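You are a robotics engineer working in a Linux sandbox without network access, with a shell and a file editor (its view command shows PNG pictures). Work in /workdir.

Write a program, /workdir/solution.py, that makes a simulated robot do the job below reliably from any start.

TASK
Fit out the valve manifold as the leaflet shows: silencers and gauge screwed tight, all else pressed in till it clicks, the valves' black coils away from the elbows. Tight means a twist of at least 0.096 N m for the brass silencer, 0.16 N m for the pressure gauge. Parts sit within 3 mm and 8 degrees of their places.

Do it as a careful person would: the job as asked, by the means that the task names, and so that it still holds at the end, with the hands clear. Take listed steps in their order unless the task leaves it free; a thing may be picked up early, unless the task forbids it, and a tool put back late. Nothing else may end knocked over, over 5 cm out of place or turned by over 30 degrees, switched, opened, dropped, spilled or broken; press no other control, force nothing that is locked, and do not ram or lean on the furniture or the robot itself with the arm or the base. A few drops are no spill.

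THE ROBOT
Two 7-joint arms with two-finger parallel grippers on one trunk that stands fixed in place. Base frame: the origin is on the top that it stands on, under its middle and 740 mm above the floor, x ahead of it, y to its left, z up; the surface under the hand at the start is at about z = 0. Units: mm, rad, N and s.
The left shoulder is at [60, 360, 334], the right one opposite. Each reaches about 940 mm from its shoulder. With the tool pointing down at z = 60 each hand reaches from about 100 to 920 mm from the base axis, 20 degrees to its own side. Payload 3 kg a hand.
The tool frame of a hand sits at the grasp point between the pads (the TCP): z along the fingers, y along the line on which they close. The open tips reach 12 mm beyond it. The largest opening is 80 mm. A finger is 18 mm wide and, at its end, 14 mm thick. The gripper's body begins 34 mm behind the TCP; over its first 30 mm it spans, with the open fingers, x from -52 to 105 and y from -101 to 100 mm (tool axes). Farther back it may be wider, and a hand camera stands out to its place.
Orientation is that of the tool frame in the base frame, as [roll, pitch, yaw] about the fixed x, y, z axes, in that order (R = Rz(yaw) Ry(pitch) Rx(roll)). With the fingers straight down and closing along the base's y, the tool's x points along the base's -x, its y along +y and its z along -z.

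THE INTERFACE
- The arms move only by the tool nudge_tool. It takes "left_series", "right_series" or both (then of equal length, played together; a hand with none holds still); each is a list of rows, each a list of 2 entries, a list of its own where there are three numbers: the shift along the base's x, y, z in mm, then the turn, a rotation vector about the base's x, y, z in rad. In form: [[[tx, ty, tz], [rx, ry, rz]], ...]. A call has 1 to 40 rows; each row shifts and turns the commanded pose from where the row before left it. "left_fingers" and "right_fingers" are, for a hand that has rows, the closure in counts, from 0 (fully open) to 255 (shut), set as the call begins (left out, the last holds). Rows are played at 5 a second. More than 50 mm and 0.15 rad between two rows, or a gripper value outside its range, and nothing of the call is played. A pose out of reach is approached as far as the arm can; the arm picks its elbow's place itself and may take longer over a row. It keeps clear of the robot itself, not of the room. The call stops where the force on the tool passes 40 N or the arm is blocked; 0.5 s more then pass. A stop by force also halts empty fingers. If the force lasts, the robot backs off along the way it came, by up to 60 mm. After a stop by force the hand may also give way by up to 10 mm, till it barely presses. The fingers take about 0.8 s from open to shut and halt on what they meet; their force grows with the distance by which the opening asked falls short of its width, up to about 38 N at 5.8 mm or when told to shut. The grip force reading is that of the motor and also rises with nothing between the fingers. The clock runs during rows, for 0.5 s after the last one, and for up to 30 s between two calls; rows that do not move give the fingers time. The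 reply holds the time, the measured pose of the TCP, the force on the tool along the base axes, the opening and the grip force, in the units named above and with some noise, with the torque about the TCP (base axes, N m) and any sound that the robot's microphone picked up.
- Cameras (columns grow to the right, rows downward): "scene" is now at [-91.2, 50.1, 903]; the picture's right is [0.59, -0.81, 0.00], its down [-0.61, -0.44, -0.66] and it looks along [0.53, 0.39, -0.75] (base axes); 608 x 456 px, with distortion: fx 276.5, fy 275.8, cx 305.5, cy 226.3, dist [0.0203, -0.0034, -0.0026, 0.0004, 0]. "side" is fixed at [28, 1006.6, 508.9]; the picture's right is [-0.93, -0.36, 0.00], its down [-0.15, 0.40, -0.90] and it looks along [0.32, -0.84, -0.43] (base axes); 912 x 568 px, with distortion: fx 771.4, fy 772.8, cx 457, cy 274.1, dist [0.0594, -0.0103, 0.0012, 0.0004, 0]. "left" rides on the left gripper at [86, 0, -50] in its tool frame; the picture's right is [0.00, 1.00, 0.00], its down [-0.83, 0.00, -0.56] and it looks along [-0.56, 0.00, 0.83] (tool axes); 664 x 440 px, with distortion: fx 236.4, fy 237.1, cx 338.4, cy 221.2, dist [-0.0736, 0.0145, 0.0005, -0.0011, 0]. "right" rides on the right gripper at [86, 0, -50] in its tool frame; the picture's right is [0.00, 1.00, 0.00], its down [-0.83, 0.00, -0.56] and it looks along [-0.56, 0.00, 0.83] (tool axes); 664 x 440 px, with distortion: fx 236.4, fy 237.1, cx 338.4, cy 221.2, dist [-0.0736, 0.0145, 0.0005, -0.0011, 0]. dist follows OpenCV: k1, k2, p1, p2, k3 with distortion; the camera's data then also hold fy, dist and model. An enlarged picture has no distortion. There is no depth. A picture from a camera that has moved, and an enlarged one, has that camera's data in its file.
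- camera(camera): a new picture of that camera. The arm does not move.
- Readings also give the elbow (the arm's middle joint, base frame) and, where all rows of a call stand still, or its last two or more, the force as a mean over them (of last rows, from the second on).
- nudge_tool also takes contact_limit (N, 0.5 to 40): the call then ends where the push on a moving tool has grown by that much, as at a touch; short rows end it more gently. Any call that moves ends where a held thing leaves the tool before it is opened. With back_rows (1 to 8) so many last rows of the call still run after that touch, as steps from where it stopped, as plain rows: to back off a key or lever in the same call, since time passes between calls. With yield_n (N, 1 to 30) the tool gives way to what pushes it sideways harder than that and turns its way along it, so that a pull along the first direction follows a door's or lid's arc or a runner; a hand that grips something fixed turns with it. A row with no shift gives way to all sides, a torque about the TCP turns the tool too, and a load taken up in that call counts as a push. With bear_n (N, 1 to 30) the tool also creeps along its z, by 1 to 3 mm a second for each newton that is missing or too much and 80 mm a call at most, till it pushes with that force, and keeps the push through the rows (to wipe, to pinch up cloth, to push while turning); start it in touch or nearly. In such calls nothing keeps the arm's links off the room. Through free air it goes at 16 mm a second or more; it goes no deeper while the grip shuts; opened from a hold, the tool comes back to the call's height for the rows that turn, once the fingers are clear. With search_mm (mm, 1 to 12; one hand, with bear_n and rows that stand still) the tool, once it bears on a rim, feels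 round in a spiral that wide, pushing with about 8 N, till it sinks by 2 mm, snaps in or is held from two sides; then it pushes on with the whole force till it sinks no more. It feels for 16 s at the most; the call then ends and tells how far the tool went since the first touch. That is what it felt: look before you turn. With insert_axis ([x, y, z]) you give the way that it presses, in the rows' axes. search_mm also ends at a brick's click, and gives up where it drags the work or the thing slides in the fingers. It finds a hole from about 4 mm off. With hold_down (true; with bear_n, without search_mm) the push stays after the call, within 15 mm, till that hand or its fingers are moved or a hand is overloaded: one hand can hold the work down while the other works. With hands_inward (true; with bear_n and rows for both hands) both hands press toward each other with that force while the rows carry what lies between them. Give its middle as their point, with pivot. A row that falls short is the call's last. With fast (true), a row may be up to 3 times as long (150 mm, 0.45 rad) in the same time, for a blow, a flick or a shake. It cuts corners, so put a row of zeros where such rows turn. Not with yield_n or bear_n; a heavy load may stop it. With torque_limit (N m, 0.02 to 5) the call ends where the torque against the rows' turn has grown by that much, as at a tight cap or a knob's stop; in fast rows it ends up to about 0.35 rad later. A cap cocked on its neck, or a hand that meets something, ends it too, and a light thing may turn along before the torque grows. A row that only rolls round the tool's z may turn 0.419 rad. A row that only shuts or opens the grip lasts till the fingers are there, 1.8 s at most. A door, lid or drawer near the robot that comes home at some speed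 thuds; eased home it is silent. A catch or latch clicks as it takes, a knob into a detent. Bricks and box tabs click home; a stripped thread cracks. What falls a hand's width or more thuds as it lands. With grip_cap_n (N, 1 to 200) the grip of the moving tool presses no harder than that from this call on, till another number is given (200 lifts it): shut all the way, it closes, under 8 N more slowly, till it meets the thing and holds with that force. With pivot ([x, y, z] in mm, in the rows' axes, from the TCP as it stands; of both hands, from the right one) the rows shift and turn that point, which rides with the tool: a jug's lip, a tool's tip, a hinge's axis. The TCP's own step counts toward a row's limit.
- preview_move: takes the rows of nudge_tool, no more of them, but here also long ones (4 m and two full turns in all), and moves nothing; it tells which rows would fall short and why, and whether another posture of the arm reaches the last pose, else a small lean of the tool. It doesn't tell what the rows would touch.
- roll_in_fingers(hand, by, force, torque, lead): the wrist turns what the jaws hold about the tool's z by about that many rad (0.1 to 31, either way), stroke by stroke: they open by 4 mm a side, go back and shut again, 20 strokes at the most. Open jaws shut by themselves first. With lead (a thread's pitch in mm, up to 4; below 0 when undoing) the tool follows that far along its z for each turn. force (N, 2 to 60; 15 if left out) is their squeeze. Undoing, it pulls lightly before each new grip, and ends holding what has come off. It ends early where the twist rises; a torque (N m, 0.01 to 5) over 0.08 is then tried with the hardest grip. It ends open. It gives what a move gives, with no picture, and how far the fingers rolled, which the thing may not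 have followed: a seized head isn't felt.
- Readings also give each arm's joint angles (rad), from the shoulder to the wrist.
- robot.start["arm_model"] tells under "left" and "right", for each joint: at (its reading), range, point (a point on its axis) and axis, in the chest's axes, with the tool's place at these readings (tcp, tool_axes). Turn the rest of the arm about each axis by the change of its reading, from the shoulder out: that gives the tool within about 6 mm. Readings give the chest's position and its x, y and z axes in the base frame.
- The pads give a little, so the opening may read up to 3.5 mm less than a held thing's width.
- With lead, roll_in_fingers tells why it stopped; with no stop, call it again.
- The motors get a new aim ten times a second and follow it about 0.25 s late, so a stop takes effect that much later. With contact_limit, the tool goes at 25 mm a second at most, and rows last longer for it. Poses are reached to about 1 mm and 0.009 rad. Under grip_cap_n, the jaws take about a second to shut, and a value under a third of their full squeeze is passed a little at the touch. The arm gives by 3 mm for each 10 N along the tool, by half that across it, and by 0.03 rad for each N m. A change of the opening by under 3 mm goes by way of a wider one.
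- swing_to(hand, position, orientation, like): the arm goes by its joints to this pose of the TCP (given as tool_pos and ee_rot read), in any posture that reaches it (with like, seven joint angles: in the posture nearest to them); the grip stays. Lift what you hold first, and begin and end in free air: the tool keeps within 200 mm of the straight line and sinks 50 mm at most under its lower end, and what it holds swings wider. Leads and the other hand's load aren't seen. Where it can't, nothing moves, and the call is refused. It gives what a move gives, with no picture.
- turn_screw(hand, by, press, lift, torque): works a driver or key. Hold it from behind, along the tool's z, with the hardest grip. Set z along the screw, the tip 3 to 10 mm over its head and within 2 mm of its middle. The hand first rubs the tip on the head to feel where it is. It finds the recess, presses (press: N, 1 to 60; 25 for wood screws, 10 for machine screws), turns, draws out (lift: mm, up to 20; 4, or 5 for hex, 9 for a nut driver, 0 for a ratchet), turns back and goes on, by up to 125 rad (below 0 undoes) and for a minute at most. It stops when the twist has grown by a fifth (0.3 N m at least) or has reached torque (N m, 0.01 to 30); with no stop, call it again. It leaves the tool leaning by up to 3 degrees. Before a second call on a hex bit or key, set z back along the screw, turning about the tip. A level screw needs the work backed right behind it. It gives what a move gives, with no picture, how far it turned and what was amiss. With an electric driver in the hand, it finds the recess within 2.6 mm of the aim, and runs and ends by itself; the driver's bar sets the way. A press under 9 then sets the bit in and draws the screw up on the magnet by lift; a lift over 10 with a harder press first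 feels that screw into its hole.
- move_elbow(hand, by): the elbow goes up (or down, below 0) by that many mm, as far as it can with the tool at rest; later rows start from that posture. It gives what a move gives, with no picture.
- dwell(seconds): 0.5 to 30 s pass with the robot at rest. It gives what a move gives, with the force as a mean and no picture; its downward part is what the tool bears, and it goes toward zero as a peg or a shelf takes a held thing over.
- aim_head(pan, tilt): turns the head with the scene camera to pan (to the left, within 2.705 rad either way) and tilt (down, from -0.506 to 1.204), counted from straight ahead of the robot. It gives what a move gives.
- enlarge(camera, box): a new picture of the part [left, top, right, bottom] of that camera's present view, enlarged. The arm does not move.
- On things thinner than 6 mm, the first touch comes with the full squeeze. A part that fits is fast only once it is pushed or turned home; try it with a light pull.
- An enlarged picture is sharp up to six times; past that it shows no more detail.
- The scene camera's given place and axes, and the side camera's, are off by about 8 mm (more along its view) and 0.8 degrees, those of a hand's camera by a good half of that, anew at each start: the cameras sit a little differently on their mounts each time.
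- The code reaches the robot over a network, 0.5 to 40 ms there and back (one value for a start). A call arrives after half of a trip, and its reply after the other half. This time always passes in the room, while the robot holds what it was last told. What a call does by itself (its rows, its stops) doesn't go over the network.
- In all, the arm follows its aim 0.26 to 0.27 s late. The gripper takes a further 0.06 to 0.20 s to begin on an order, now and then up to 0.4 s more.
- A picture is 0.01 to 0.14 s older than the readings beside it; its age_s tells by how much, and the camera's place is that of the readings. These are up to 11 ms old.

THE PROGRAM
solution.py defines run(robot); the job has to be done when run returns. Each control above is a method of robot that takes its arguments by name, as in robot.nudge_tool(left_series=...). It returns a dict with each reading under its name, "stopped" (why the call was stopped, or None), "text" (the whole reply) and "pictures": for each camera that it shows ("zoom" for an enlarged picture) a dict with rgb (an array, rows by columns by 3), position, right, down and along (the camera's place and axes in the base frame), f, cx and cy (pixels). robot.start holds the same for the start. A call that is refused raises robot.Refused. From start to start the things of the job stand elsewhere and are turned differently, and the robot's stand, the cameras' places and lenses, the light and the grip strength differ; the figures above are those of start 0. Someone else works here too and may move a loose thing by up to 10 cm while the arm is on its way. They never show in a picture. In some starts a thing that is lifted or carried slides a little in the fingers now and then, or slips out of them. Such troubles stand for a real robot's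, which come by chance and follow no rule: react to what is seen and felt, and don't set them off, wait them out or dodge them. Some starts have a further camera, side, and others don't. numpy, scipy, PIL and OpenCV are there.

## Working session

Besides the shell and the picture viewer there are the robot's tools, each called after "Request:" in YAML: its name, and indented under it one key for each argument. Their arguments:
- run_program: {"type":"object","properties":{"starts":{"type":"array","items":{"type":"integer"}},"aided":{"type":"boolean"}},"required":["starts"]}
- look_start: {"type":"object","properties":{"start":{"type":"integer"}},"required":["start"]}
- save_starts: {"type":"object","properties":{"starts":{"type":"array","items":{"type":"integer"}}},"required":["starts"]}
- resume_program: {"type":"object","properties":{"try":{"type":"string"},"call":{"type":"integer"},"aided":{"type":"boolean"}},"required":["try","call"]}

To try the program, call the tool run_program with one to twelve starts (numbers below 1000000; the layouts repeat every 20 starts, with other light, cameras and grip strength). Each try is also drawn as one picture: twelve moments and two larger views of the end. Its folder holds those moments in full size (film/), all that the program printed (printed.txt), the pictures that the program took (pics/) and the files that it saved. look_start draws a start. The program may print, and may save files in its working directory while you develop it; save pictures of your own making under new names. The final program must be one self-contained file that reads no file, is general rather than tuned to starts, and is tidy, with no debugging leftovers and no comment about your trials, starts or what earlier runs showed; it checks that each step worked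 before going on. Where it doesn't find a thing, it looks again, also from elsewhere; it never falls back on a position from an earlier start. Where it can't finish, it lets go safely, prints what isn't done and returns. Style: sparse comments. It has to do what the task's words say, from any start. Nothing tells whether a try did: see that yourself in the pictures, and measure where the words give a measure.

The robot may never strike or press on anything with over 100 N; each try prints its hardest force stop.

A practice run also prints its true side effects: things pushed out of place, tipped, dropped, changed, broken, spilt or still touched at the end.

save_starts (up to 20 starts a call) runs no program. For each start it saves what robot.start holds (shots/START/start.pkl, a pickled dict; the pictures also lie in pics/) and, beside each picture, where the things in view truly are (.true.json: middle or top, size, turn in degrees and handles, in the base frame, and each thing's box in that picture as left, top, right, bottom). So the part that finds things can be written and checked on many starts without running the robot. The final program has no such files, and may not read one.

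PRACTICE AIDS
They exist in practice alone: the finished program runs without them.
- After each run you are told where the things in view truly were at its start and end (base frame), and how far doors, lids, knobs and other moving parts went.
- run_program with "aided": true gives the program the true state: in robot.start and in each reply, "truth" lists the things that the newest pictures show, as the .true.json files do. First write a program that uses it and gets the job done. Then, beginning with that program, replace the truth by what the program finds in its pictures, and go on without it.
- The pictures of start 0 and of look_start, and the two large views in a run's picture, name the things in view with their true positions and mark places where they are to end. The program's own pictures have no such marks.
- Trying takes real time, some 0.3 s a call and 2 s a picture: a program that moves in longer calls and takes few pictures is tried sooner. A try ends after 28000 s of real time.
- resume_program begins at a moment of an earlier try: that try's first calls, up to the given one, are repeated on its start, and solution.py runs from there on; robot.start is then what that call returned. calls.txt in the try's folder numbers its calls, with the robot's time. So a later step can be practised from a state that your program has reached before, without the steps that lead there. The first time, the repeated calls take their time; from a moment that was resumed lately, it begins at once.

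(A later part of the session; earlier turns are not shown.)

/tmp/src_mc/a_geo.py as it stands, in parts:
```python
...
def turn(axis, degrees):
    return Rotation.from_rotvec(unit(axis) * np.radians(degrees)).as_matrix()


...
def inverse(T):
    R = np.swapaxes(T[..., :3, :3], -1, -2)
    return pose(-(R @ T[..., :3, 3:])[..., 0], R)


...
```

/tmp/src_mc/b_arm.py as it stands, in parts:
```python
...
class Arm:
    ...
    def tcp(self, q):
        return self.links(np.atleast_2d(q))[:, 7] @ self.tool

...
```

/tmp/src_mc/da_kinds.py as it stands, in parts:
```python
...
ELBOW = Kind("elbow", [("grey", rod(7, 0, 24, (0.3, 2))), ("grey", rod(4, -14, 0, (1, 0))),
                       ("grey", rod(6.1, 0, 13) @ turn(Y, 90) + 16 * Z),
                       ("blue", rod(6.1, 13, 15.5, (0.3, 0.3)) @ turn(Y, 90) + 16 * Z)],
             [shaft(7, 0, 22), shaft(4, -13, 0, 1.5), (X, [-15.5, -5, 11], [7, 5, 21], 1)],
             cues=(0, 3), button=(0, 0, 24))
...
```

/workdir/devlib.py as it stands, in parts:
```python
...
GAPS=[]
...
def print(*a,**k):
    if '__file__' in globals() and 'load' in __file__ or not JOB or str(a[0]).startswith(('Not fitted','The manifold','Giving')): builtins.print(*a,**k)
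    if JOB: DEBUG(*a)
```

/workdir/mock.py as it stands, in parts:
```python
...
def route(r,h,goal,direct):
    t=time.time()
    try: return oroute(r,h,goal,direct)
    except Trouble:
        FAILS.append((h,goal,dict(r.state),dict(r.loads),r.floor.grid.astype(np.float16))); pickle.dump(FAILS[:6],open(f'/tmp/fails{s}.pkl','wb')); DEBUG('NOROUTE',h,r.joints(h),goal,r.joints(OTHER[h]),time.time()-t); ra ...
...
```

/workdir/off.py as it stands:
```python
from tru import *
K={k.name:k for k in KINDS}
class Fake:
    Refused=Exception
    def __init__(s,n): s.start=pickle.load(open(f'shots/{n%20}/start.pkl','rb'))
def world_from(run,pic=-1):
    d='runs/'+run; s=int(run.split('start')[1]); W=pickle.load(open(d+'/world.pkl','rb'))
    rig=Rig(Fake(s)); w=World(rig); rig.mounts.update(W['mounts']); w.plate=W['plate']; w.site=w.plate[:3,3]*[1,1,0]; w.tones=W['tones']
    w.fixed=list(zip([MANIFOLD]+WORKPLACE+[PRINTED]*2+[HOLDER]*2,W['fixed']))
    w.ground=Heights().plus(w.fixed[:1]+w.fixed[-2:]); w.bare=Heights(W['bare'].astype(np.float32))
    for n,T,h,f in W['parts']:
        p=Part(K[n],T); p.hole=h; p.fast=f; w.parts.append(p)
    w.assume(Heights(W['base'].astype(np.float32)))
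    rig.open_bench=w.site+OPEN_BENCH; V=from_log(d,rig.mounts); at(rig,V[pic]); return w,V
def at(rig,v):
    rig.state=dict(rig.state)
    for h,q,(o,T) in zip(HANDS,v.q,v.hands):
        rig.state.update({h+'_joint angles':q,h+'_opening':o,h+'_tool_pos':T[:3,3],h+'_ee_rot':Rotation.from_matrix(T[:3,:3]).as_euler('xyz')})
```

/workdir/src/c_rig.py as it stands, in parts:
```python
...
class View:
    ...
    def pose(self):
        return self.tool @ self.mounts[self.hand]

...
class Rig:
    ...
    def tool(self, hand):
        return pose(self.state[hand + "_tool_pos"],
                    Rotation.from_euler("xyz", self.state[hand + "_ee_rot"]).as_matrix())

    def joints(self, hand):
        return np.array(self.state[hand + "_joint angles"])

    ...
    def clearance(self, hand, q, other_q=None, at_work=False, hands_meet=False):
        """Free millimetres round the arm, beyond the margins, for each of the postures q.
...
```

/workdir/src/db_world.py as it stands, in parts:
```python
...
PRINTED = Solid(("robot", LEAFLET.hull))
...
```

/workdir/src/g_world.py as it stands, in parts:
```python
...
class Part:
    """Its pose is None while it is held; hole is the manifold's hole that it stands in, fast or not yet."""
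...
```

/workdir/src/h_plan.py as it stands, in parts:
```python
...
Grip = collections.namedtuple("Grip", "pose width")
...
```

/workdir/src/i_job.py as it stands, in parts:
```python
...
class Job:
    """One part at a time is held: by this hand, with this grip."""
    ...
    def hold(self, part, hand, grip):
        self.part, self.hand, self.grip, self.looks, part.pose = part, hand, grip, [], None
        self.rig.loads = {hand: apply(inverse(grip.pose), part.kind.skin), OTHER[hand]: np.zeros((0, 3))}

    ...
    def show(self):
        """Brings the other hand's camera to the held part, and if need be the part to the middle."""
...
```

```bash
cd /workdir; for r in 029_start49 034_start72 034_start75; do echo == $r; grep -B4 -A2 "call.*force on the" runs/$r/debug.txt | cut -c1-330; done; grep -l "call.*force on the" runs/02[789]*/debug.txt runs/03*/debug.txt
```

```text
== 029_start49
560 #65 [c131] held silencer [429.4 -78.6  91.1] t0.6 y-27 1.55 17.20
561 #65 [c131] onward 0.15 inf
561 #65 [c131] insert right 0.15 27.00 0.13 [ 0.31  0.28 28.91]
577 #66 [c136]  glance 1.54 1.54 [-0.9  0.   0.6 -0.1 -0.2 -0. ]
583 #66       call 139 nudge_tool right [274.1, 309.0, 59.1] [-0.3, 0.2, 0.5] [0.04, -0.06, -0.04] 17.20 {'stopped': "stopped in row 6 (right hand): the force on the tool changed by as much as was asked; the commanded pose now lies on the row's line, as far along as t", 'stopped in row 6 (right hand)': "the force on the tool cha
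583 #66 [c139]  lowered 4.81 [-0.3  0.2  0.5]
588 #66 [c140]  pressed [1.4 1.3 4.3] 4.19 False
--
728 #70 [c161] held silencer [373.9 112.5  91.2] t1.7 y-24 1.58 16.90
728 #70 [c161] onward 0.04 inf
728 #70 [c161] insert right 0.04 27.00 0.29 [-0.6   0.35 22.31]
751 #71 [c168]  glance 1.60 1.57 [ 0.3 -0.1  0.   0.2 -0.1  0. ]
757 #71       call 171 nudge_tool right [324.5, 310.5, 56.4] [0.4, -1.7, -0.5] [0.01, 0.01, 0.02] 16.90 {'stopped': "stopped in row 6 (right hand): the force on the tool changed by as much as was asked; the commanded pose now lies on the row's line, as far along as t", 'stopped in row 6 (right hand)': "the force on the tool chan
757 #71 [c171]  lowered 0.91 [ 0.4 -1.7 -0.5]
761 #71 [c172]  searched 4.81 [1.1 0.3 6.9] [-0.1 -0.3  4.2 -0.1 -0.2 -0.1] {'yield_n': 1}
--
946 #75 [c197] held gauge [370.9 204.4  84.5] t56.6 y20 1.26 41.50
947 #75 [c197] onward 5.22 inf
947 #75 [c197] insert left 5.22 51.00 29.74 [ 0.15 -0.15 24.44]
975 #76 [c205]  glance 1.22 1.19 [ 0.1  0.  -0.2 -0.   0.1  0. ]
981 #76       call 208 nudge_tool left [300.4, 96.4, 56.1] [0.2, 0.4, 0.8] [-0.03, 0.0, 0.04] 41.50 {'stopped': "stopped in row 6 (left hand): the force on the tool changed by as much as was asked; the commanded pose now lies on the row's line, as far along as th", 'stopped in row 6 (left hand)': "the force on the tool changed b
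981 #76 [c208]  lowered 3.34 [0.2 0.4 0.8]
984 #76 [c209]  pressed [0.  1.  3.9] 5.66 False
--
1148 #83 [c245] held blue valve [456.5 299.   93.3] t0.4 y-1 1.51 17.90
1148 #83 [c245] onward 1.51 inf
1148 #83 [c245] insert right 1.51 22.50 0.30 [14.63  0.03 27.31]
1165 #84 [c250]  glance 1.47 1.47 [-0.6 -0.   0.3  0.1 -0.   0. ]
1171 #84       call 253 nudge_tool right [313.7, 262.9, 63.3] [-0.4, -2.1, 0.6] [-0.06, 0.01, -0.03] 17.90 {'stopped': "stopped in row 5 (right hand): the force on the tool changed by as much as was asked; the commanded pose now lies on the row's line, as far along as t", 'stopped in row 5 (right hand)': "the force on the tool c
1171 #84 [c253]  lowered 2.01 [-0.4 -2.1  0.6]
1177 #84 [c254]  searched 6.51 [-0.1 -0.4  7.3] [ 0.3 -0.3  5.5  0.2 -0.2 -0.2] {'yield_n': 1}
--
1237 #88 [c279] held orange valve [399.    3.8 162.6] t0.9 y27 1.44 55.80
1237 #88 [c279] onward 2.25 inf
1237 #88 [c279] insert left 2.25 65.00 29.80 [15.17 -3.32 22.03]
1253 #89 [c283]  glance 1.55 1.50 [-0.   0.1 -0.1 -0.  -0.3 -0.2]
1262 #89       call 286 nudge_tool left [313.6, 223.1, 56.7] [1.0, -3.0, -1.6] [-0.14, -0.04, -0.03] 55.80 {'stopped': "stopped in row 7 (left hand): the force on the tool changed by as much as was asked; the commanded pose now lies on the row's line, as far along as th", 'stopped in row 7 (left hand)': "the force on the tool ch
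1262 #89 [c286]  lowered 3.33 [ 1.  -3.  -1.6]
1267 #89 [c287]  searched 7.63 [-0.3 -2.   7.2] [-0.1 -0.9  4.4  0.7  0.1 -0.1] {'yield_n': 1}
--
1327 #93 [c307] held blanking module [247.2 429.5  82.7] t0.7 y-4 1.19 55.20
1327 #93 [c307] onward 1.56 inf
1327 #93 [c307] insert left 1.56 65.00 0.26 [15.37 -0.06 14.38]
1343 #94 [c312]  glance 1.23 1.13 [ 0.3  0.1 -0.2  0.1  0.1  0.2]
1349 #94       call 315 nudge_tool left [314.6, 190.3, 50.7] [-0.3, 2.5, -0.1] [0.05, -0.03, -0.07] 55.20 {'stopped': "stopped in row 6 (left hand): the force on the tool changed by as much as was asked; the commanded pose now lies on the row's line, as far along as th", 'stopped in row 6 (left hand)': "the force on the tool cha
1349 #94 [c315]  lowered 1.68 [-0.3  2.5 -0.1]
1354 #94 [c316]  searched 6.58 [0.3 1.4 6.1] [ 0.  -0.5  5.4 -0.2 -0.1 -0.4] {'yield_n': 1}
1360 #94       call 317 nudge_tool left [314.4, 190.4, 40.6] [-1.9, 0.1, 19.3] [-0.03, -0.19, -0.12] 55.20 {'heard': 'snap'}
1360 #94 [c317]  pressed [-1.9  0.1 19.3] 0.22 True
1367 #95 [c322]  judged blanking module [313.9 190.9  28.7] t0.0 y-0 1.03 -0.34 [False False] True
1377 #95 [c322] pick green valve [571.2 467.1  26.2] t1.1 y-150 left 16.54 26.00 39.00 20.00 True False
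1394 #95       call 326 swing_to left [607.9, 397.2, 214.6] [-0.2, 1.9, -0.1] [0.0, 0.01, -0.02] 39.20 {'stopped': 'stopped (left hand): the force on the tool passed its limit at 40 N (the readings are from after the stop); the commanded pose is now the measured one', 'stops so far': '1, the hardest at 40 N', 'stopped (left hand
1394 #95 green valve: stopped (left hand): the force on the tool passed its limit at 40 N (the readings are from after the stop); the commanded pose is now the measured one
1394 #95 [c326] TROUBLE stopped (left hand): the force on the tool passed its limit at 40 N (the readings are from after the stop); the commanded pose is now the measured one 
--
1449 #98       call 343 swing_to left [519.1, 444.9, 314.8] [0.0, -0.3, -1.1] [-0.01, -0.01, -0.01] 58.00 {'stops so far': '1, the hardest at 40 N'}
1454 #98       call 344 swing_to left [351.0, -61.7, 117.2] [0.1, -0.2, -1.8] [0.0, 0.01, 0.02] 58.00 {'stops so far': '1, the hardest at 40 N'}
1456 #99 [c345]  glance 1.54 1.63 [-0.1  0.  -0.   0.2  0.3  0.1]
1460 #99       call 346 nudge_tool left [351.2, -61.6, 84.4] [0.2, 0.2, -1.0] [-0.01, 0.01, 0.0] 58.00 {'stops so far': '1, the hardest at 40 N'}
1465 #99       call 347 nudge_tool left [351.2, -60.7, 50.4] [0.6, -0.9, 0.6] [0.0, -0.03, 0.01] 58.00 {'stopped': "stopped in row 14 (left hand): the force on the tool changed by as much as was asked; the commanded pose now lies on the row's line, as far along as t", 'stops so far': '1, the hardest at 40 N', 'stopped in row 14 
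1466 #99       call 348 nudge_tool left [351.1, -60.6, 50.4] [-1.2, 0.0, -0.2] [-0.03, -0.04, 0.02] 58.00 {'stops so far': '1, the hardest at 40 N'}
1468 #99       call 349 nudge_tool left [351.1, -60.6, 50.4] [-0.8, -0.5, -0.5] [0.03, -0.01, -0.01] 68.90 {'stops so far': '1, the hardest at 40 N'}
--
1552 #104       call 378 swing_to right [314.0, 153.3, 102.7] [-0.6, -0.3, -0.1] [0.01, 0.0, 0.0] 55.60 {'stops so far': '1, the hardest at 40 N'}
1554 #105 [c379]  glance 1.63 1.59 [-0.3 -0.1  0.  -0.1 -0.3 -0.5]
1555 #105       call 380 nudge_tool right [314.5, 152.3, 85.4] [-0.2, 0.4, -0.7] [-0.03, -0.02, -0.01] 55.60 {'stops so far': '1, the hardest at 40 N'}
1558 #105       call 381 nudge_tool right [314.3, 152.5, 65.7] [-0.3, 0.5, -0.4] [0.0, -0.02, -0.02] 55.60 {'stops so far': '1, the hardest at 40 N'}
1560 #105       call 382 nudge_tool right [314.1, 154.5, 60.2] [0.2, 0.6, -1.1] [0.04, 0.03, 0.11] 55.60 {'stopped': "stopped in row 6 (right hand): the force on the tool changed by as much as was asked; the commanded pose now lies on the row's line, as far along as t", 'stops so far': '1, the hardest at 40 N', 'stopped in row 6
1560 #105 [c382]  lowered 1.76 [ 0.2  0.6 -1.1]
1565 #105       call 383 nudge_tool right [314.2, 154.7, 55.2] [-0.2, 0.0, 7.9] [0.02, 0.03, 0.1] 55.60 {'stops so far': '1, the hardest at 40 N'}
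--
1641 #109       call 407 swing_to right [264.0, 262.5, 108.2] [-0.8, 0.4, -0.2] [0.01, -0.01, 0.0] 12.90 {'stops so far': '1, the hardest at 40 N'}
1643 #110 [c408]  glance 1.35 1.14 [-0.3 -0.1  0.2  0.1  0.1 -0.3]
1644 #110       call 409 nudge_tool right [264.4, 264.0, 87.0] [-0.6, 0.2, 0.2] [0.0, -0.01, -0.03] 12.90 {'stops so far': '1, the hardest at 40 N'}
1646 #110       call 410 nudge_tool right [263.5, 263.1, 70.5] [-0.4, 0.5, -0.8] [0.03, -0.01, -0.02] 12.90 {'stops so far': '1, the hardest at 40 N'}
1649 #110       call 411 nudge_tool right [264.8, 261.8, 60.6] [0.5, 1.0, -3.6] [0.05, -0.02, -0.02] 12.90 {'stopped': "stopped in row 9 (right hand): the force on the tool changed by as much as was asked; the commanded pose now lies on the row's line, as far along as t", 'stops so far': '1, the hardest at 40 N', 'stopped in row
1649 #110 [c411]  lowered 6.21 [ 0.5  1.  -3.6]
1654 #110       call 412 nudge_tool right [265.1, 263.4, 51.8] [-0.5, -1.6, 18.7] [0.01, 0.08, -0.02] 12.80 {'heard': 'snap', 'stops so far': '1, the hardest at 40 N'}
--
1709 #114       call 435 swing_to right [264.6, 227.4, 102.1] [0.1, 0.3, -0.1] [0.0, 0.0, 0.0] 12.90 {'stops so far': '1, the hardest at 40 N'}
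1711 #115 [c436]  glance 1.32 1.25 [ 0.1 -0.  -0.1  0.1 -0.  -0.1]
1712 #115       call 437 nudge_tool right [264.7, 227.5, 81.6] [-0.1, 0.0, -0.4] [-0.01, 0.03, 0.01] 12.90 {'stops so far': '1, the hardest at 40 N'}
1714 #115       call 438 nudge_tool right [265.0, 226.1, 65.1] [-0.6, -0.1, -0.8] [0.01, -0.02, 0.0] 12.90 {'stops so far': '1, the hardest at 40 N'}
1715 #115       call 439 nudge_tool right [264.7, 226.7, 60.0] [0.9, -0.5, 0.5] [0.02, 0.02, 0.0] 12.90 {'stopped': "stopped in row 5 (right hand): the force on the tool changed by as much as was asked; the commanded pose now lies on the row's line, as far along as t", 'stops so far': '1, the hardest at 40 N', 'stopped in row 5 
1715 #115 [c439]  lowered 1.93 [ 0.9 -0.5  0.5]
1719 #115       call 440 nudge_tool right [265.4, 226.8, 52.9] [0.0, 0.6, 6.7] [-0.04, -0.03, 0.0] 12.90 {'stops so far': '1, the hardest at 40 N'}
--
1786 #119       call 466 swing_to right [269.4, 155.8, 96.4] [0.0, 0.1, 0.3] [0.0, -0.04, -0.01] 13.20 {'stops so far': '1, the hardest at 40 N'}
1788 #120 [c467]  glance 1.32 1.35 [ 0.6 -0.  -0.4  0.1 -0.1 -0.1]
1790 #120       call 468 nudge_tool right [270.4, 155.5, 75.2] [0.9, -0.4, -0.1] [0.01, 0.0, 0.03] 13.20 {'stops so far': '1, the hardest at 40 N'}
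1792 #120       call 469 nudge_tool right [270.5, 156.2, 58.3] [-0.5, 0.4, -0.3] [0.02, 0.01, 0.01] 13.20 {'stops so far': '1, the hardest at 40 N'}
1796 #120       call 470 nudge_tool right [270.3, 155.8, 50.9] [0.0, 0.9, -0.6] [0.04, -0.04, 0.0] 13.20 {'stopped': "stopped in row 9 (right hand): the force on the tool changed by as much as was asked; the commanded pose now lies on the row's line, as far along as t", 'stops so far': '1, the hardest at 40 N', 'stopped in row 9
1796 #120 [c470]  lowered 4.68 [ 0.   0.9 -0.6]
1801 #120       call 471 nudge_tool right [270.4, 155.8, 41.1] [-0.1, -2.4, 18.6] [-0.02, 0.08, -0.01] 13.20 {'heard': 'snap', 'stops so far': '1, the hardest at 40 N'}
--
1882 #124       call 502 swing_to left [265.9, 191.1, 100.4] [-0.3, 0.5, -0.2] [-0.04, 0.01, 0.01] 14.70 {'stops so far': '1, the hardest at 40 N'}
1883 #125 [c503]  glance 1.47 1.44 [-0.2  0.1  0.1 -0.1 -0.   0. ]
1885 #125       call 504 nudge_tool left [265.8, 191.9, 82.4] [0.7, 0.3, 0.4] [-0.05, -0.01, -0.01] 14.70 {'stops so far': '1, the hardest at 40 N'}
1887 #125       call 505 nudge_tool left [265.4, 191.6, 63.0] [-0.1, -0.6, 0.5] [0.0, -0.02, 0.01] 14.70 {'stops so far': '1, the hardest at 40 N'}
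1888 #125       call 506 nudge_tool left [266.5, 191.6, 58.2] [-0.2, 0.0, -0.2] [-0.02, -0.02, -0.01] 14.70 {'stopped': "stopped in row 5 (left hand): the force on the tool changed by as much as was asked; the commanded pose now lies on the row's line, as far along as th", 'stops so far': '1, the hardest at 40 N', 'stopped in ro
1888 #125 [c506]  lowered 1.20 [-0.2  0.  -0.2]
1892 #125       call 507 nudge_tool left [266.1, 190.4, 50.6] [0.7, 0.1, 7.5] [0.01, -0.01, -0.02] 14.70 {'stops so far': '1, the hardest at 40 N'}
== 034_start72
353 #64 [c141] onward 3.98 inf
353 #64 [c141] insert left 3.98 27.00 0.21 [-0.63 -0.64 29.36]
366 #64 [c144] refused left [-0.29 -0.18  0.5   2.64  1.18 -0.01  1.11] [-1.46 -0.43  1.12  2.56  2.43 -0.36  0.88] 2 [-0.03 -0.44  0.01  0.94  0.03  1.31 -0.01] swing_to was refused: it found no way there; nothing moved
376 #65 [c148]  glance 1.51 1.52 [-0.7 -0.1  0.3  0.  -0.1  0. ]
381 #65       call 151 nudge_tool left [223.7, 458.7, 59.8] [0.8, 1.1, 1.9] [0.02, 0.0, -0.02] 17.10 {'stopped': "stopped in row 6 (left hand): the force on the tool changed by as much as was asked; the commanded pose now lies on the row's line, as far along as th", 'stopped in row 6 (left hand)': "the force on the tool changed 
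381 #65 [c151]  lowered 4.56 [0.8 1.1 1.9]
385 #65 [c152]  pressed [-0.2  0.3 -0.3] 6.74 False
--
695 #69 [c174] held blue valve [330.6 434.2  94.3] t0.8 y-17 0.98 17.50
695 #69 [c174] put 0.87 [280.3  100.44  32.41]
707 #69 [c177] refused left [-1.04  0.17  0.93  2.59  2.59 -0.44  0.07] [-0.19  0.05  0.54  2.74  1.31 -0.07  0.72] 2 [ 0.01 -0.45 -0.    0.96 -0.01  1.3   0.01] swing_to was refused: it found no way there; nothing moved
723 #70 [c182]  glance 0.88 0.98 [ 0.2  0.  -0.  -0.1  0.1  0. ]
733 #70       call 184 nudge_tool left [280.0, 100.6, 32.4] [-0.7, 0.4, -0.7] [-0.02, 0.0, 0.01] 17.50 {'stopped': "stopped in row 14 (left hand): the force on the tool changed by as much as was asked; the commanded pose now lies on the row's line, as far along as t", 'stopped in row 14 (left hand)': "the force on the tool chang
744 #72  seen blue valve [279.6 101.1  26.4] t0.5 y-150 1.59 2
754 #72 [c193] pick silencer [321.4 174.7  22.1] t1.1 y-25 left 3.21 18 31.00 1.07 False False
--
782 #75 [c207] held silencer [320.6 175.2  90.8] t0.7 y-25 1.59 16.90
783 #75 [c207] onward 1.86 inf
783 #75 [c207] insert left 1.86 27.00 0.39 [ 0.13 -0.13 22.88]
811 #76 [c217]  glance 1.28 1.56 [-0.6  0.1  0.2 -0.3  0.   0. ]
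816 #76       call 220 nudge_tool left [276.2, 458.9, 53.1] [-0.1, 0.1, 0.8] [0.01, 0.0, -0.04] 16.90 {'stopped': "stopped in row 6 (left hand): the force on the tool changed by as much as was asked; the commanded pose now lies on the row's line, as far along as th", 'stopped in row 6 (left hand)': "the force on the tool changed
816 #76 [c220]  lowered 4.78 [-0.1  0.1  0.8]
821 #76 [c221]  pressed [ 0.4 -0.2 -0.3] 4.22 False
--
980 #80 [c246] held gauge [411.8 101.3  88.3] t0.4 y-19 1.42 41.30
980 #80 [c246] onward 0.13 inf
980 #80 [c246] insert right 0.13 51.00 0.35 [-0.05 -0.21 26.88]
1010 #81 [c254]  glance 1.31 1.47 [ 0.1  0.1 -0.3 -0.3 -0.1 -0. ]
1015 #81       call 257 nudge_tool right [250.1, 246.8, 58.3] [-0.4, 0.3, -0.2] [-0.04, -0.01, -0.03] 41.30 {'stopped': "stopped in row 6 (right hand): the force on the tool changed by as much as was asked; the commanded pose now lies on the row's line, as far along as t", 'stopped in row 6 (right hand)': "the force on the tool 
1015 #81 [c257]  lowered 3.58 [-0.4  0.3 -0.2]
1019 #81 [c258]  pressed [1.5 0.1 3.6] 5.42 False
--
1160 #85 [c278] held blue valve [279.8 100.8  94.1] t1.0 y-151 1.08 17.70
1160 #85 [c278] onward 4.18 inf
1160 #85 [c278] insert right 4.18 22.50 0.54 [15.47 -0.15 20.22]
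1181 #86 [c285]  glance 1.00 0.88 [-0.2 -0.   0.1  0.1 -0.  -0. ]
1187 #86       call 288 nudge_tool right [264.5, 412.6, 54.1] [0.0, 0.8, -1.0] [-0.01, 0.01, -0.08] 17.70 {'stopped': "stopped in row 8 (right hand): the force on the tool changed by as much as was asked; the commanded pose now lies on the row's line, as far along as t", 'stopped in row 8 (right hand)': "the force on the tool ch
< truncated lines 142-196 >
...ing_to was refused: it found no way there; nothing moved
1709 #125 [c533] refused right [ 0.96  0.88  0.39  1.3  -0.18  1.13 -2.15] [ 1.18  0.99  0.2   1.14  0.1   1.09 -1.9 ] 1 [ 0.1  -0.45  0.01  0.94  0.04  1.3  -0.02] swing_to was refused: it found no way there; nothing moved
1710 #125 [c534] refused right [ 1.08  0.93  0.28  1.22 -0.02  1.11 -2.04] [ 1.18  0.99  0.2   1.14  0.1   1.09 -1.9 ] 0 [ 0.1  -0.45  0.01  0.94  0.04  1.3  -0.02] swing_to was refused: it found no way there; nothing moved
1713 #126 [c536]  glance 1.18 1.40 [-0.5  0.1  0.4 -0.1  0.   0. ]
1718 #126       call 539 nudge_tool right [216.9, 376.6, 58.0] [0.1, 0.4, -1.0] [0.0, 0.02, -0.03] 12.80 {'stopped': "stopped in row 9 (right hand): the force on the tool changed by as much as was asked; the commanded pose now lies on the row's line, as far along as t", 'stopped in row 9 (right hand)': "the force on the tool cha
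1718 #126 [c539]  lowered 4.48 [ 0.1  0.4 -1. ]
1723 #126       call 540 nudge_tool right [217.1, 376.9, 48.5] [-0.2, -1.6, 19.1] [-0.06, 0.04, 0.04] 12.80 {'heard': 'snap'}
--
1844 #142 [c611] held elbow [277.1  90.6  76.6] t68.8 y-23 1.33 12.90
1844 #142 [c611] onward inf inf
1845 #142 [c611] put 2.00 [236.14 109.7   33.71]
1860 #143 [c616]  glance 1.24 1.26 [ 0.1 -0.  -0.  -0.   0.   0.1]
1866 #143       call 618 nudge_tool right [236.4, 109.5, 33.5] [0.3, 0.8, 0.6] [0.0, -0.01, 0.01] 12.90 {'stopped': "stopped in row 14 (right hand): the force on the tool changed by as much as was asked; the commanded pose now lies on the row's line, as far along as ", 'stopped in row 14 (right hand)': "the force on the tool cha
1875 #145  seen elbow [231.8 110.2  18.8] t0.2 y-8 1.47 2
1876 #145 [c626] pick elbow [231.8 110.2  18.8] t0.2 y-8 right 0.56 14 27.00 0.18 False False
--
1899 #148 [c640] held elbow [231.3 110.4  85.5] t0.4 y-8 1.34 13.30
1900 #148 [c640] onward 0.52 inf
1900 #148 [c640] insert right 0.52 23.00 0.13 [ 0.73  0.08 16.46]
1915 #149 [c645]  glance 1.26 1.28 [ 0.1 -0.1 -0.1  0.2  0.1 -0.1]
1921 #149       call 648 nudge_tool right [216.8, 305.2, 54.3] [-0.4, 0.2, 0.2] [-0.03, 0.03, -0.01] 13.30 {'stopped': "stopped in row 6 (right hand): the force on the tool changed by as much as was asked; the commanded pose now lies on the row's line, as far along as t", 'stopped in row 6 (right hand)': "the force on the tool c
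1921 #149 [c648]  lowered 2.16 [-0.4  0.2  0.2]
1927 #149 [c649]  searched 9.26 [ 0.  -1.1  7.2] [-0.6 -0.2  4.7  0.2 -0.2 -0. ] {'yield_n': 1}
--
1982 #153 [c674] held plug [431.8 348.6  77.4] t59.6 y115 1.50 12.60
1982 #153 [c674] onward inf inf
1982 #153 [c674] put 0.00 [282.11 104.79  16.54]
1998 #154 [c679]  glance 1.55 1.54 [-0.1  0.1 -0.  -0.  -0.   0.1]
2006 #154       call 681 nudge_tool right [282.6, 104.8, 16.2] [-0.4, 0.1, 0.3] [0.0, 0.0, 0.01] 12.60 {'stopped': "stopped in row 14 (right hand): the force on the tool changed by as much as was asked; the commanded pose now lies on the row's line, as far along as ", 'stopped in row 14 (right hand)': "the force on the tool chan
2021 #156  seen plug [284.4  98.2   7.1] t88.0 y143 1.76 2
2044 #156 [c690] pick plug [284.4  98.2   7.1] t88.0 y143 left 10.92 14 27.00 1.98 False False
--
2094 #159 [c707] held plug [283.9  97.5  74.1] t85.0 y126 1.41 12.60
2095 #159 [c707] onward inf inf
2095 #159 [c707] put 1.01 [277.09  96.57  14.64]
2113 #160 [c713]  glance 1.44 1.50 [ 0.   0.  -0.   0.  -0.   0.1]
2120 #160       call 715 nudge_tool left [276.6, 96.1, 14.3] [-0.5, 0.3, 1.0] [0.05, -0.03, -0.04] 12.60 {'stopped': "stopped in row 14 (left hand): the force on the tool changed by as much as was asked; the commanded pose now lies on the row's line, as far along as t", 'stopped in row 14 (left hand)': "the force on the tool cha
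2133 #162  seen plug [279.5  99.2   6.4] t85.1 y-12 1.78 2
2143 #162 [c724] pick plug [279.5  99.2   6.4] t85.1 y-12 left 11.40 14 27.00 10.07 False False
--
2228 #169 [c756] held plug [399.1  58.8 148.8] t42.4 y-115 1.71 14.80
2234 #169 [c758] onward 3.52 inf
2234 #169 [c758] insert right 3.52 25.00 15.07 [ 2.95  0.09 22.05]
2242 #170 [c762]  glance 1.41 1.59 [-0.4 -0.   0.3  0.2  0.  -0.1]
2248 #170       call 765 nudge_tool right [219.1, 341.0, 57.2] [0.5, 0.1, -0.3] [0.03, -0.04, -0.02] 14.80 {'stopped': "stopped in row 9 (right hand): the force on the tool changed by as much as was asked; the commanded pose now lies on the row's line, as far along as t", 'stopped in row 9 (right hand)': "the force on the tool c
2248 #170 [c765]  lowered 4.85 [ 0.5  0.1 -0.3]
2254 #170       call 766 nudge_tool right [219.2, 341.8, 47.7] [-1.0, -2.0, 20.6] [-0.01, 0.05, 0.07] 14.40 {'heard': 'snap'}
== 034_start75
317 #63 [c135] held silencer [438.5 -73.8  88.8] t0.5 y-18 1.60 17.30
319 #63 [c135] onward 0.31 inf
319 #63 [c135] insert right 0.31 27.00 0.65 [ 0.17 -0.11 23.31]
340 #64 [c141]  glance 1.48 1.60 [-0.3  0.   0.1 -0.1 -0.1 -0. ]
347 #64       call 144 nudge_tool right [224.5, 309.1, 56.0] [-0.8, -0.9, 0.3] [-0.01, -0.06, -0.01] 17.30 {'stopped': "stopped in row 6 (right hand): the force on the tool changed by as much as was asked; the commanded pose now lies on the row's line, as far along as t", 'stopped in row 6 (right hand)': "the force on the tool c
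347 #64 [c144]  lowered 2.31 [-0.8 -0.9  0.3]
352 #64 [c145]  searched 4.41 [0.3 0.1 6.3] [ 0.4 -0.1  4.6  0.1 -0.1  0. ] {'yield_n': 1}
--
779 #68 [c170] held silencer [ 385.6 -104.1   93. ] t0.5 y-15 1.64 17.20
779 #68 [c170] onward 4.15 inf
779 #68 [c170] insert right 4.15 27.00 0.31 [ 0.03  2.05 23.61]
807 #69 [c178]  glance 1.56 1.62 [-0.3  0.1  0.1 -0.3 -0.   0. ]
814 #69       call 181 nudge_tool right [276.0, 311.1, 54.1] [0.6, 2.7, -0.8] [0.04, 0.01, -0.01] 17.20 {'stopped': "stopped in row 6 (right hand): the force on the tool changed by as much as was asked; the commanded pose now lies on the row's line, as far along as t", 'stopped in row 6 (right hand)': "the force on the tool chan
814 #69 [c181]  lowered 4.51 [ 0.6  2.7 -0.8]
819 #69 [c182]  pressed [2.2 0.  2.5] 4.49 False
--
985 #76 [c216] onward 0.30 inf
985 #76 [c216] insert right 0.30 51.00 1.33 [ 0.08  0.01 25.79]
998 #76   swing dev right [ 0.68 -0.03  0.48  2.37 -0.09  0.4  -2.77] [ 0.36  0.   -0.36 -0.   -0.03 -0.    0.02]
1002 #77 [c222]  glance 1.32 1.57 [ 0.1  0.1  0.1 -0.3  0.1 -0. ]
1008 #77       call 225 nudge_tool right [249.9, 96.8, 57.8] [0.4, 0.4, 0.2] [-0.01, 0.04, 0.06] 41.50 {'stopped': "stopped in row 6 (right hand): the force on the tool changed by as much as was asked; the commanded pose now lies on the row's line, as far along as t", 'stopped in row 6 (right hand)': "the force on the tool chang
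1008 #77 [c225]  lowered 2.99 [0.4 0.4 0.2]
1014 #77 [c226]  pressed [-1.6  1.1  4.9] 5.91 False
--
1165 #81 [c252] held blue valve [313.  480.4  94.2] t1.0 y100 1.50 17.50
1165 #81 [c252] onward 2.79 inf
1165 #81 [c252] insert left 2.79 27.00 0.46 [10.22 -0.29 33.99]
1180 #82 [c258]  glance 1.51 1.47 [-0.  -0.   0.  -0.  -0.   0.2]
1186 #82       call 261 nudge_tool left [259.3, 263.1, 69.3] [0.5, 0.9, 1.4] [0.03, -0.02, 0.06] 17.50 {'stopped': "stopped in row 7 (left hand): the force on the tool changed by as much as was asked; the commanded pose now lies on the row's line, as far along as th", 'stopped in row 7 (left hand)': "the force on the tool change
1186 #82 [c261]  lowered 2.69 [0.5 0.9 1.4]
1190 #82 [c262]  searched 7.19 [0.2 1.4 5.9] [ 0.3  0.3  4.8  0.1 -0.1  0.4] {'yield_n': 1}
--
1429 #101 [c359] held orange valve [399.6  60.6 149.6] t32.4 y-1 1.58 55.40
1437 #101 [c362] onward 1.38 inf
1437 #101 [c362] insert right 1.38 65.00 30.07 [15.04 -4.52 37.12]
1457 #102 [c369]  glance 1.57 1.53 [ 0.   0.  -0.1 -0.  -0.1 -0.1]
1463 #102       call 372 nudge_tool right [264.8, 222.2, 73.6] [-0.3, -0.1, 0.1] [-0.01, 0.04, 0.02] 55.40 {'stopped': "stopped in row 6 (right hand): the force on the tool changed by as much as was asked; the commanded pose now lies on the row's line, as far along as t", 'stopped in row 6 (right hand)': "the force on the tool c
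1463 #102 [c372]  lowered 1.52 [-0.3 -0.1  0.1]
1468 #102 [c373]  searched 6.02 [0.1 1.5 7.5] [ 0.5 -0.5  6.   0.4 -0.1 -0. ] {'yield_n': 1}
--
1536 #109 [c410] held blanking module [263.5 191.7  82.3] t0.5 y-0 1.15 55.50
1536 #109 [c410] onward 1.47 inf
1536 #109 [c410] insert left 1.47 65.00 1.47 [14.98  6.02 14.41]
1547 #110 [c415]  glance 1.07 1.08 [-0. -0. -0.  0. -0.  0.]
1552 #110       call 418 nudge_tool left [264.2, 197.0, 49.3] [-0.1, -0.9, -0.6] [0.03, 0.0, 0.02] 55.50 {'stopped': "stopped in row 7 (left hand): the force on the tool changed by as much as was asked; the commanded pose now lies on the row's line, as far along as th", 'stopped in row 7 (left hand)': "the force on the tool chan
1552 #110 [c418]  lowered 3.11 [-0.1 -0.9 -0.6]
1556 #110 [c419]  searched 6.61 [-1.3  0.6  7. ] [ 0.6 -0.1  5.4 -0.  -0.  -0.1] {'yield_n': 1}
--
1610 #114 [c446] held green valve [328.1 149.5  94.8] t0.6 y82 1.48 17.80
1610 #114 [c446] onward 0.03 inf
1610 #114 [c446] insert right 0.03 27.00 0.69 [15.81  0.04 33.27]
1631 #115 [c451]  glance 1.52 1.51 [-0.  -0.1  0.   0.1 -0.3 -0.1]
1638 #115       call 454 nudge_tool right [264.2, 155.1, 69.7] [-0.1, -0.4, 0.1] [0.02, -0.01, 0.01] 17.80 {'stopped': "stopped in row 7 (right hand): the force on the tool changed by as much as was asked; the commanded pose now lies on the row's line, as far along as t", 'stopped in row 7 (right hand)': "the force on the tool c
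1638 #115 [c454]  lowered 1.57 [-0.1 -0.4  0.1]
1644 #115 [c455]  searched 6.37 [0.3 1.2 6.9] [-0.2 -0.   5.6  0.2 -0.2  0. ] {'yield_n': 1}
--
1660 #115 [c460]  eased [1.9 4.3 3.7] 0.03
1666 #116 [c464]  judged green valve [264.5 154.8  39.9] t0.0 y-0 1.55 -1.05 [False False] True
1670 #116 [c464] pick elbow [270.1   3.8  18.9] t0.5 y62 right 2.30 14 27.00 0.46 False False
1679 #117 [c468]  hover 1.42 [ 0.1 -0.3 -0.   0.   0.1  0. ]
1694 #117       call 476 swing_to left [488.9, -2.3, 258.2] [0.1, 0.1, -0.1] [-0.04, 0.0, -0.01] 64.60 {'stopped': 'stopped (left hand): the force on the tool passed its limit at 40 N (the readings are from after the stop); the commanded pose is now the measured one', 'stopped (left hand)': 'the force on the tool passed its limi
1711 #119    held 1.19 1.22 [-0.3 -0.1  0.  -0.6 -0.   0.3] [-0.3 -0.1 -0.  -1.5 -0.3  0.1]
1711 #119 [c483] held elbow [343.3   2.6 156.3] t0.8 y-148 1.19 13.20
1711 #119 [c483] onward 1.74 inf
1711 #119 [c483] insert right 1.74 18.50 0.65 [ 1.35 -0.22 18.71]
1725 #120 [c488]  glance 1.31 1.20 [-0.4 -0.1  0.2  0.1  0.1  0. ]
1731 #120       call 491 nudge_tool right [217.0, 262.8, 54.0] [-0.5, 0.0, -0.4] [-0.04, 0.0, -0.01] 13.20 {'stopped': "stopped in row 9 (right hand): the force on the tool changed by as much as was asked; the commanded pose now lies on the row's line, as far along as t", 'stopped in row 9 (right hand)': "the force on the tool c
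1731 #120 [c491]  lowered 4.71 [-0.5  0.  -0.4]
1736 #120       call 492 nudge_tool right [217.3, 262.8, 44.6] [0.5, -1.6, 19.4] [-0.07, 0.02, 0.01] 13.20 {'heard': 'snap'}
--
1777 #124 [c518] held elbow [324.3 335.8  86.4] t0.4 y134 1.14 12.90
1777 #124 [c518] onward 0.51 inf
1777 #124 [c518] insert right 0.51 18.50 0.23 [-3.79  0.01 26.17]
1795 #125 [c524]  glance 1.34 1.21 [ 0.7  0.  -0.4  0.   0.   0. ]
1799 #125       call 527 nudge_tool right [212.4, 227.0, 61.7] [0.0, -1.0, -0.4] [-0.02, -0.02, -0.01] 12.90 {'stopped': "stopped in row 9 (right hand): the force on the tool changed by as much as was asked; the commanded pose now lies on the row's line, as far along as t", 'stopped in row 9 (right hand)': "the force on the tool
1799 #125 [c527]  lowered 4.47 [ 0.  -1.  -0.4]
1804 #125       call 528 nudge_tool right [212.5, 227.1, 51.4] [0.6, -1.4, 17.6] [-0.07, -0.08, 0.01] 13.00 {'heard': 'snap'}
--
1843 #129    held 0.96 1.02 [-0.2 -1.   0.2 -1.6  0.7  7.6] [-0.1 -1.   0.3 -2.5  1.1  5.5]
1843 #129 [c550] held elbow [313.4 272.8  84.2] t1.7 y-78 0.96 18.70
1843 #129 [c550] put 1.38 [240.12 -49.12  41.91]
1862 #130 [c556]  glance 1.60 0.91 [-0.3 -0.1 -0.   0.   0.   0.2]
1868 #130       call 558 nudge_tool right [240.1, -49.3, 42.1] [0.2, -0.3, -0.1] [0.03, 0.0, -0.02] 18.70 {'stopped': "stopped in row 14 (right hand): the force on the tool changed by as much as was asked; the commanded pose now lies on the row's line, as far along as ", 'stopped in row 14 (right hand)': "the force on the tool c
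1877 #132  seen elbow [241.1 -48.9  19.4] t0.3 y68 1.58 2
1878 #132 [c566] pick elbow [241.1 -48.9  19.4] t0.3 y68 right 0.39 14 27.00 0.33 False False
--
1903 #135 [c581] held elbow [239.8 -49.9  85. ] t0.1 y68 1.36 13.30
1903 #135 [c581] onward 0.01 inf
1903 #135 [c581] insert right 0.01 23.00 0.22 [ 0.51  0.17 16.47]
1918 #136 [c588]  glance 1.33 1.32 [ 0.6  0.1 -0.3  0.1  0.  -0.2]
1924 #136       call 591 nudge_tool right [216.1, 155.2, 54.1] [0.0, 0.5, 0.8] [-0.03, 0.01, 0.01] 13.30 {'stopped': "stopped in row 7 (right hand): the force on the tool changed by as much as was asked; the commanded pose now lies on the row's line, as far along as t", 'stopped in row 7 (right hand)': "the force on the tool cha
1924 #136 [c591]  lowered 2.37 [0.  0.5 0.8]
1929 #136 [c592]  searched 8.87 [ 0.3 -1.9  7.5] [ 0.1 -0.4  5.1  0.3 -0.1  0.1] {'yield_n': 1}
--
1990 #140 [c617] held plug [219.9  20.5  83.9] t0.7 y5 1.66 14.60
1991 #140 [c617] onward 1.53 inf
1991 #140 [c617] insert right 1.53 20.50 0.66 [-0.23  0.16 22.08]
2003 #141 [c622]  glance 1.68 1.64 [-0.1 -0.   0.1  0.   0.  -0. ]
2010 #141       call 625 nudge_tool right [214.7, 191.9, 60.9] [-0.2, -0.7, 0.9] [0.01, -0.01, 0.01] 14.60 {'stopped': "stopped in row 7 (right hand): the force on the tool changed by as much as was asked; the commanded pose now lies on the row's line, as far along as t", 'stopped in row 7 (right hand)': "the force on the tool c
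2010 #141 [c625]  lowered 1.18 [-0.2 -0.7  0.9]
2014 #141 [c626]  searched 8.98 [ 0.7 -0.1  8. ] [-0.3 -0.4  5.   0.2 -0.2 -0. ] {'yield_n': 1}
runs/027_start12/debug.txt
runs/028_start40/debug.txt
runs/028_start41/debug.txt
runs/028_start43/debug.txt
runs/028_start44/debug.txt
runs/028_start45/debug.txt
runs/028_start46/debug.txt
runs/028_start47/debug.txt
runs/029_start48/debug.txt
runs/029_start49/debug.txt
runs/029_start53/debug.txt
runs/029_start54/debug.txt
runs/029_start55/debug.txt
runs/029_start56/debug.txt
runs/029_start57/debug.txt
runs/030_start42/debug.txt
runs/030_start50/debug.txt
runs/030_start52/debug.txt
runs/030_start58/debug.txt
runs/030_start59/debug.txt
runs/030_start61/debug.txt
runs/030_start76/debug.txt
runs/033_start1/debug.txt
runs/034_start51/debug.txt
runs/034_start68/debug.txt
runs/034_start70/debug.txt
runs/034_start72/debug.txt
runs/034_start75/debug.txt
runs/034_start79/debug.txt
runs/034_start92/debug.txt
```

```bash
cd /workdir; grep "call.*passed its limit" runs/02[789]*/debug.txt runs/03*/debug.txt | cut -c1-130; grep -B3 "call.*passed its limit" runs/034_start72/debug.txt | cut -c1-200
```

```text
runs/028_start43/debug.txt:3051 #173       call 718 nudge_tool left [397.1, -39.7, 222.0] [-1.7, 0.4, -0.9] [0.01, 0.0, 0.0] 23.10
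runs/029_start49/debug.txt:1394 #95       call 326 swing_to left [607.9, 397.2, 214.6] [-0.2, 1.9, -0.1] [0.0, 0.01, -0.02] 39.20 
runs/030_start52/debug.txt:777 #64       call 159 nudge_tool left [223.8, 459.1, 54.7] [0.0, -1.1, 1.7] [-0.01, -0.02, 0.01] 16.80
runs/034_start72/debug.txt:1356 #97       call 359 nudge_tool left [264.3, 377.0, 53.3] [0.8, 0.8, -0.7] [0.02, 0.04, 0.05] 55.50 
runs/034_start75/debug.txt:1694 #117       call 476 swing_to left [488.9, -2.3, 258.2] [0.1, 0.1, -0.1] [-0.04, 0.0, -0.01] 64.60 
1347 #97       call 357 nudge_tool left [263.8, 376.5, 64.8] [-0.6, 0.6, -0.3] [-0.01, 0.0, 0.0] 55.50 {'stopped': "stopped in row 6 (left hand): the force on the tool changed by as much as was asked;
1347 #97 [c357]  lowered 1.20 [-0.6  0.6 -0.3]
1351 #97 [c358]  searched 7.80 [-0.8  0.   8.3] [ 0.6  0.1  4.2  0.1  0.  -0.1] {'yield_n': 1}
1356 #97       call 359 nudge_tool left [264.3, 377.0, 53.3] [0.8, 0.8, -0.7] [0.02, 0.04, 0.05] 55.50 {'stopped': 'stopped in row 13 (left hand): the force on the tool passed its limit at 45 N (the r
```

```bash
cd /workdir; sed -n 466,484p runs/034_start75/calls.txt | tr '\n' ';'; grep -A3 "c468" runs/034_start75/debug.txt | cut -c1-200; cat > z4.py <<'EOF'
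from off import *
w,V=world_from('034_start75',116); rig=w.rig; v=V[116]; print(v.tag,v.hand,v.q[0].round(2),v.tool[:3,3])
print([(T[:3,3].round()) for s,T in w.fixed if s is PRINTED])
j=Job(rig.robot); j.rig=rig; j.world=w
T=rig.tool('right'); P=pose([270.1,3.8,T[2,3]-17],turn(Z,62))
j.hold(Part(ELBOW,None),'right',Grip(inverse(P)@T,14))
rig.state['right_opening']=13
def travel(hand,goal,T=None):
    print('travel',hand,goal.round(2),rig.arms[hand].tcp(goal)[0].round(2))
    start=rig.joints(hand); r=rig.route(hand,goal,True); print(len(r))
    q=np.linspace(start,goal,31); c=rig.clearance(hand,q); G=np.array(GAPS).T
    for k in range(20,31): print(rig.arms[hand].tcp(q[k])[0][:3,3].round(),G[k].round())
    raise SystemExit
rig.travel=travel
j.show()
EOF
timeout 300 python z4.py
```

```text
466 1265.5 s swing_to;467 1269.2 s swing_to;468 1269.3 s enlarge;469 1270.4 s nudge_tool;470 1272.9 s nudge_tool;471 1273.9 s nudge_tool;472 1275.5 s nudge_tool;473 1276.3 s nudge_tool;474 1277.0 s nudge_tool;475 1280.2 s swing_to;476 1281.7 s swing_to;477 1284.8 s swing_to;478 1286.9 s swing_to;479 1289.0 s swing_to;480 1290.7 s swing_to;481 1292.8 s swing_to;482 1292.8 s enlarge;483 1292.9 s enlarge;484 1295.3 s swing_to;1679 #117 [c468]  hover 1.42 [ 0.1 -0.3 -0.   0.   0.1  0. ]
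1694 #117       call 476 swing_to left [488.9, -2.3, 258.2] [0.1, 0.1, -0.1] [-0.04, 0.0, -0.01] 64.60 {'stopped': 'stopped (left hand): the force on the tool passed its limit at 40 N (the readings ar
1711 #119    held 1.19 1.22 [-0.3 -0.1  0.  -0.6 -0.   0.3] [-0.3 -0.1 -0.  -1.5 -0.3  0.1]
1711 #119 [c483] held elbow [343.3   2.6 156.3] t0.8 y-148 1.19 13.20
hover right [ 0.1  -0.45  0.01  0.95  0.04  1.3  -0.01] [271.7   6.6  80.5]
[array([473., 153.,   0.]), array([ 477., -342.,   -0.])]
travel left [ 0.55  0.37  0.04  2.    0.43  1.25 -1.84] [[  0.45   0.7   -0.56 445.21]
 [  0.78  -0.61  -0.12  15.31]
 [ -0.42  -0.38  -0.82 168.67]
 [  0.     0.     0.     1.  ]]
2
[602.  55. 468.] [ 216.  289.  536.   36.  184.  218.  272. -415.  285.]
[594.  46. 435.] [ 214.  288.  526.   29.  184.  196.  270. -453.  255.]
[583.  37. 402.] [ 212.  288.  515.   24.  183.  174.  268. -484.  225.]
[571.  30. 369.] [ 210.  287.  506.   20.  182.  154.  266. -478.  195.]
[557.  25. 337.] [207. 287. 497.  19. 181. 136. 264.  72. 166.]
[542.  20. 307.] [205. 286. 488.  20. 180. 120. 256.  45. 137.]
[525.  16. 277.] [202. 286. 481.  23. 165. 105. 231.  34. 111.]
[507.  14. 248.] [200. 285. 474.  27. 145.  94. 204.  28.  86.]
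[488.  13. 220.] [197. 260. 468.  34. 126.  81. 177.  26.  67.]
[467.  14. 194.] [194. 230. 462.  42. 107.  67. 149.  26.  52.]
[445.  15. 169.] [191. 199. 458.  51.  89.  57. 122.  27.  40.]
```

```bash
cd /workdir; ls runs/034_start75 runs/034_start75/film | head -40; ls shots/15/pics; python -c "
import json
for t in json.load(open('shots/15/pics/000_scene.true.json'))['things'] if isinstance(json.load(open('shots/15/pics/000_scene.true.json')),dict) else json.load(open('shots/15/pics/000_scene.true.json')):
    if 'valve' not in t['name'] and 'elbow' not in t['name']: print(str(t)[:230])
"
```

```text
runs/034_start75:
calls.txt
debug.txt
film
film.png
log.pkl
pics
printed.txt
solution.py
world.pkl

runs/034_start75/film:
00_0s.png
01_24s.png
02_80s.png
03_102s.png
04_131s.png
05_166s.png
06_385s.png
07_595s.png
08_776s.png
09_990s.png
10_1362s.png
11_1549s.png
000_left.json
000_left.png
000_left.true.json
000_right.json
000_right.png
000_right.true.json
000_scene.json
000_scene.png
000_scene.true.json
000_side.json
000_side.png
000_side.true.json
{'name': 'blanking module', 'centre': [307.0, 403.0, 15.0], 'size': [18.0, 56.0, 30.0], 'yaw': -39.0, 'tilt': 0, 'foot_top_z': [0.0, 30.0], 'box': [224, 215, 237, 232]}
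{'name': 'stop plug', 'centre': [222.0, 20.0, 17.0], 'size': [16.0, 16.0, 34.0], 'yaw': 18.0, 'tilt': 0, 'foot_top_z': [0.0, 34.0], 'box': [335, 274, 340, 281]}
{'name': 'brass silencer', 'centre': [438.0, -72.0, 23.0], 'size': [21.0, 18.0, 46.0], 'yaw': -84.0, 'tilt': 0, 'foot_top_z': [0.0, 46.0], 'box': [376, 219, 384, 229]}
{'name': 'brass silencer', 'centre': [386.0, -105.0, 23.0], 'size': [21.0, 18.0, 46.0], 'yaw': 104.0, 'tilt': 0, 'foot_top_z': [0.0, 46.0], 'box': [383, 235, 391, 246]}
{'name': 'pressure gauge', 'centre': [324.0, -59.0, 22.0], 'size': [42.0, 42.0, 43.0], 'yaw': 20.0, 'tilt': 0, 'foot_top_z': [0.0, 43.0], 'box': [363, 246, 378, 260]}
{'name': 'leaflet', 'centre': [569.0, 155.0, 133.0], 'size': [420.0, 193.0, 265.0], 'yaw': -89.0, 'tilt': 0, 'foot_top_z': [0.0, 265.0], 'box': [259, 102, 401, 217]}
{'name': 'fitting holder', 'centre': [405.0, 75.0, 10.0], 'size': [216.0, 84.0, 20.0], 'yaw': -90.0, 'tilt': 0, 'foot_top_z': [0.0, 20.0], 'box': [299, 205, 368, 244]}
{'name': 'output flange', 'centre': [407.0, -135.0, 7.0], 'size': [50.0, 50.0, 14.0], 'yaw': -85.0, 'tilt': 0, 'foot_top_z': [0.0, 14.0], 'box': [389, 232, 404, 247]}
{'name': 'third main switch', 'centre': [571.0, 592.0, 8.0], 'handles': [[576.0, 592.0, 8.0]], 'moves': 'turns', 'axis': [-1.0, 0.0, 0.0], 'pivot': [564.0, 592.0, 8.0], 'now': 90.0, 'shut_open': [0.0, 90.0]}
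{'name': 'pin carrier', 'centre': [405.0, -215.0, 29.0], 'size': [61.0, 61.0, 57.0], 'yaw': -75.0, 'tilt': 0, 'foot_top_z': [0.0, 57.0], 'box': [412, 235, 433, 255]}
```

```bash
cd /workdir; python - <<'EOF'
import cv2,numpy as np,glob
a=cv2.imread('shots/15/pics/000_side.png'); b=cv2.imread('shots/15/pics/000_scene.png')
b=cv2.resize(b,None,fx=a.shape[0]/b.shape[0],fy=a.shape[0]/b.shape[0])
cv2.imwrite('/tmp/a.png',np.hstack([a,b[:a.shape[0]]]))
EOF
```

```text
(no output)
```

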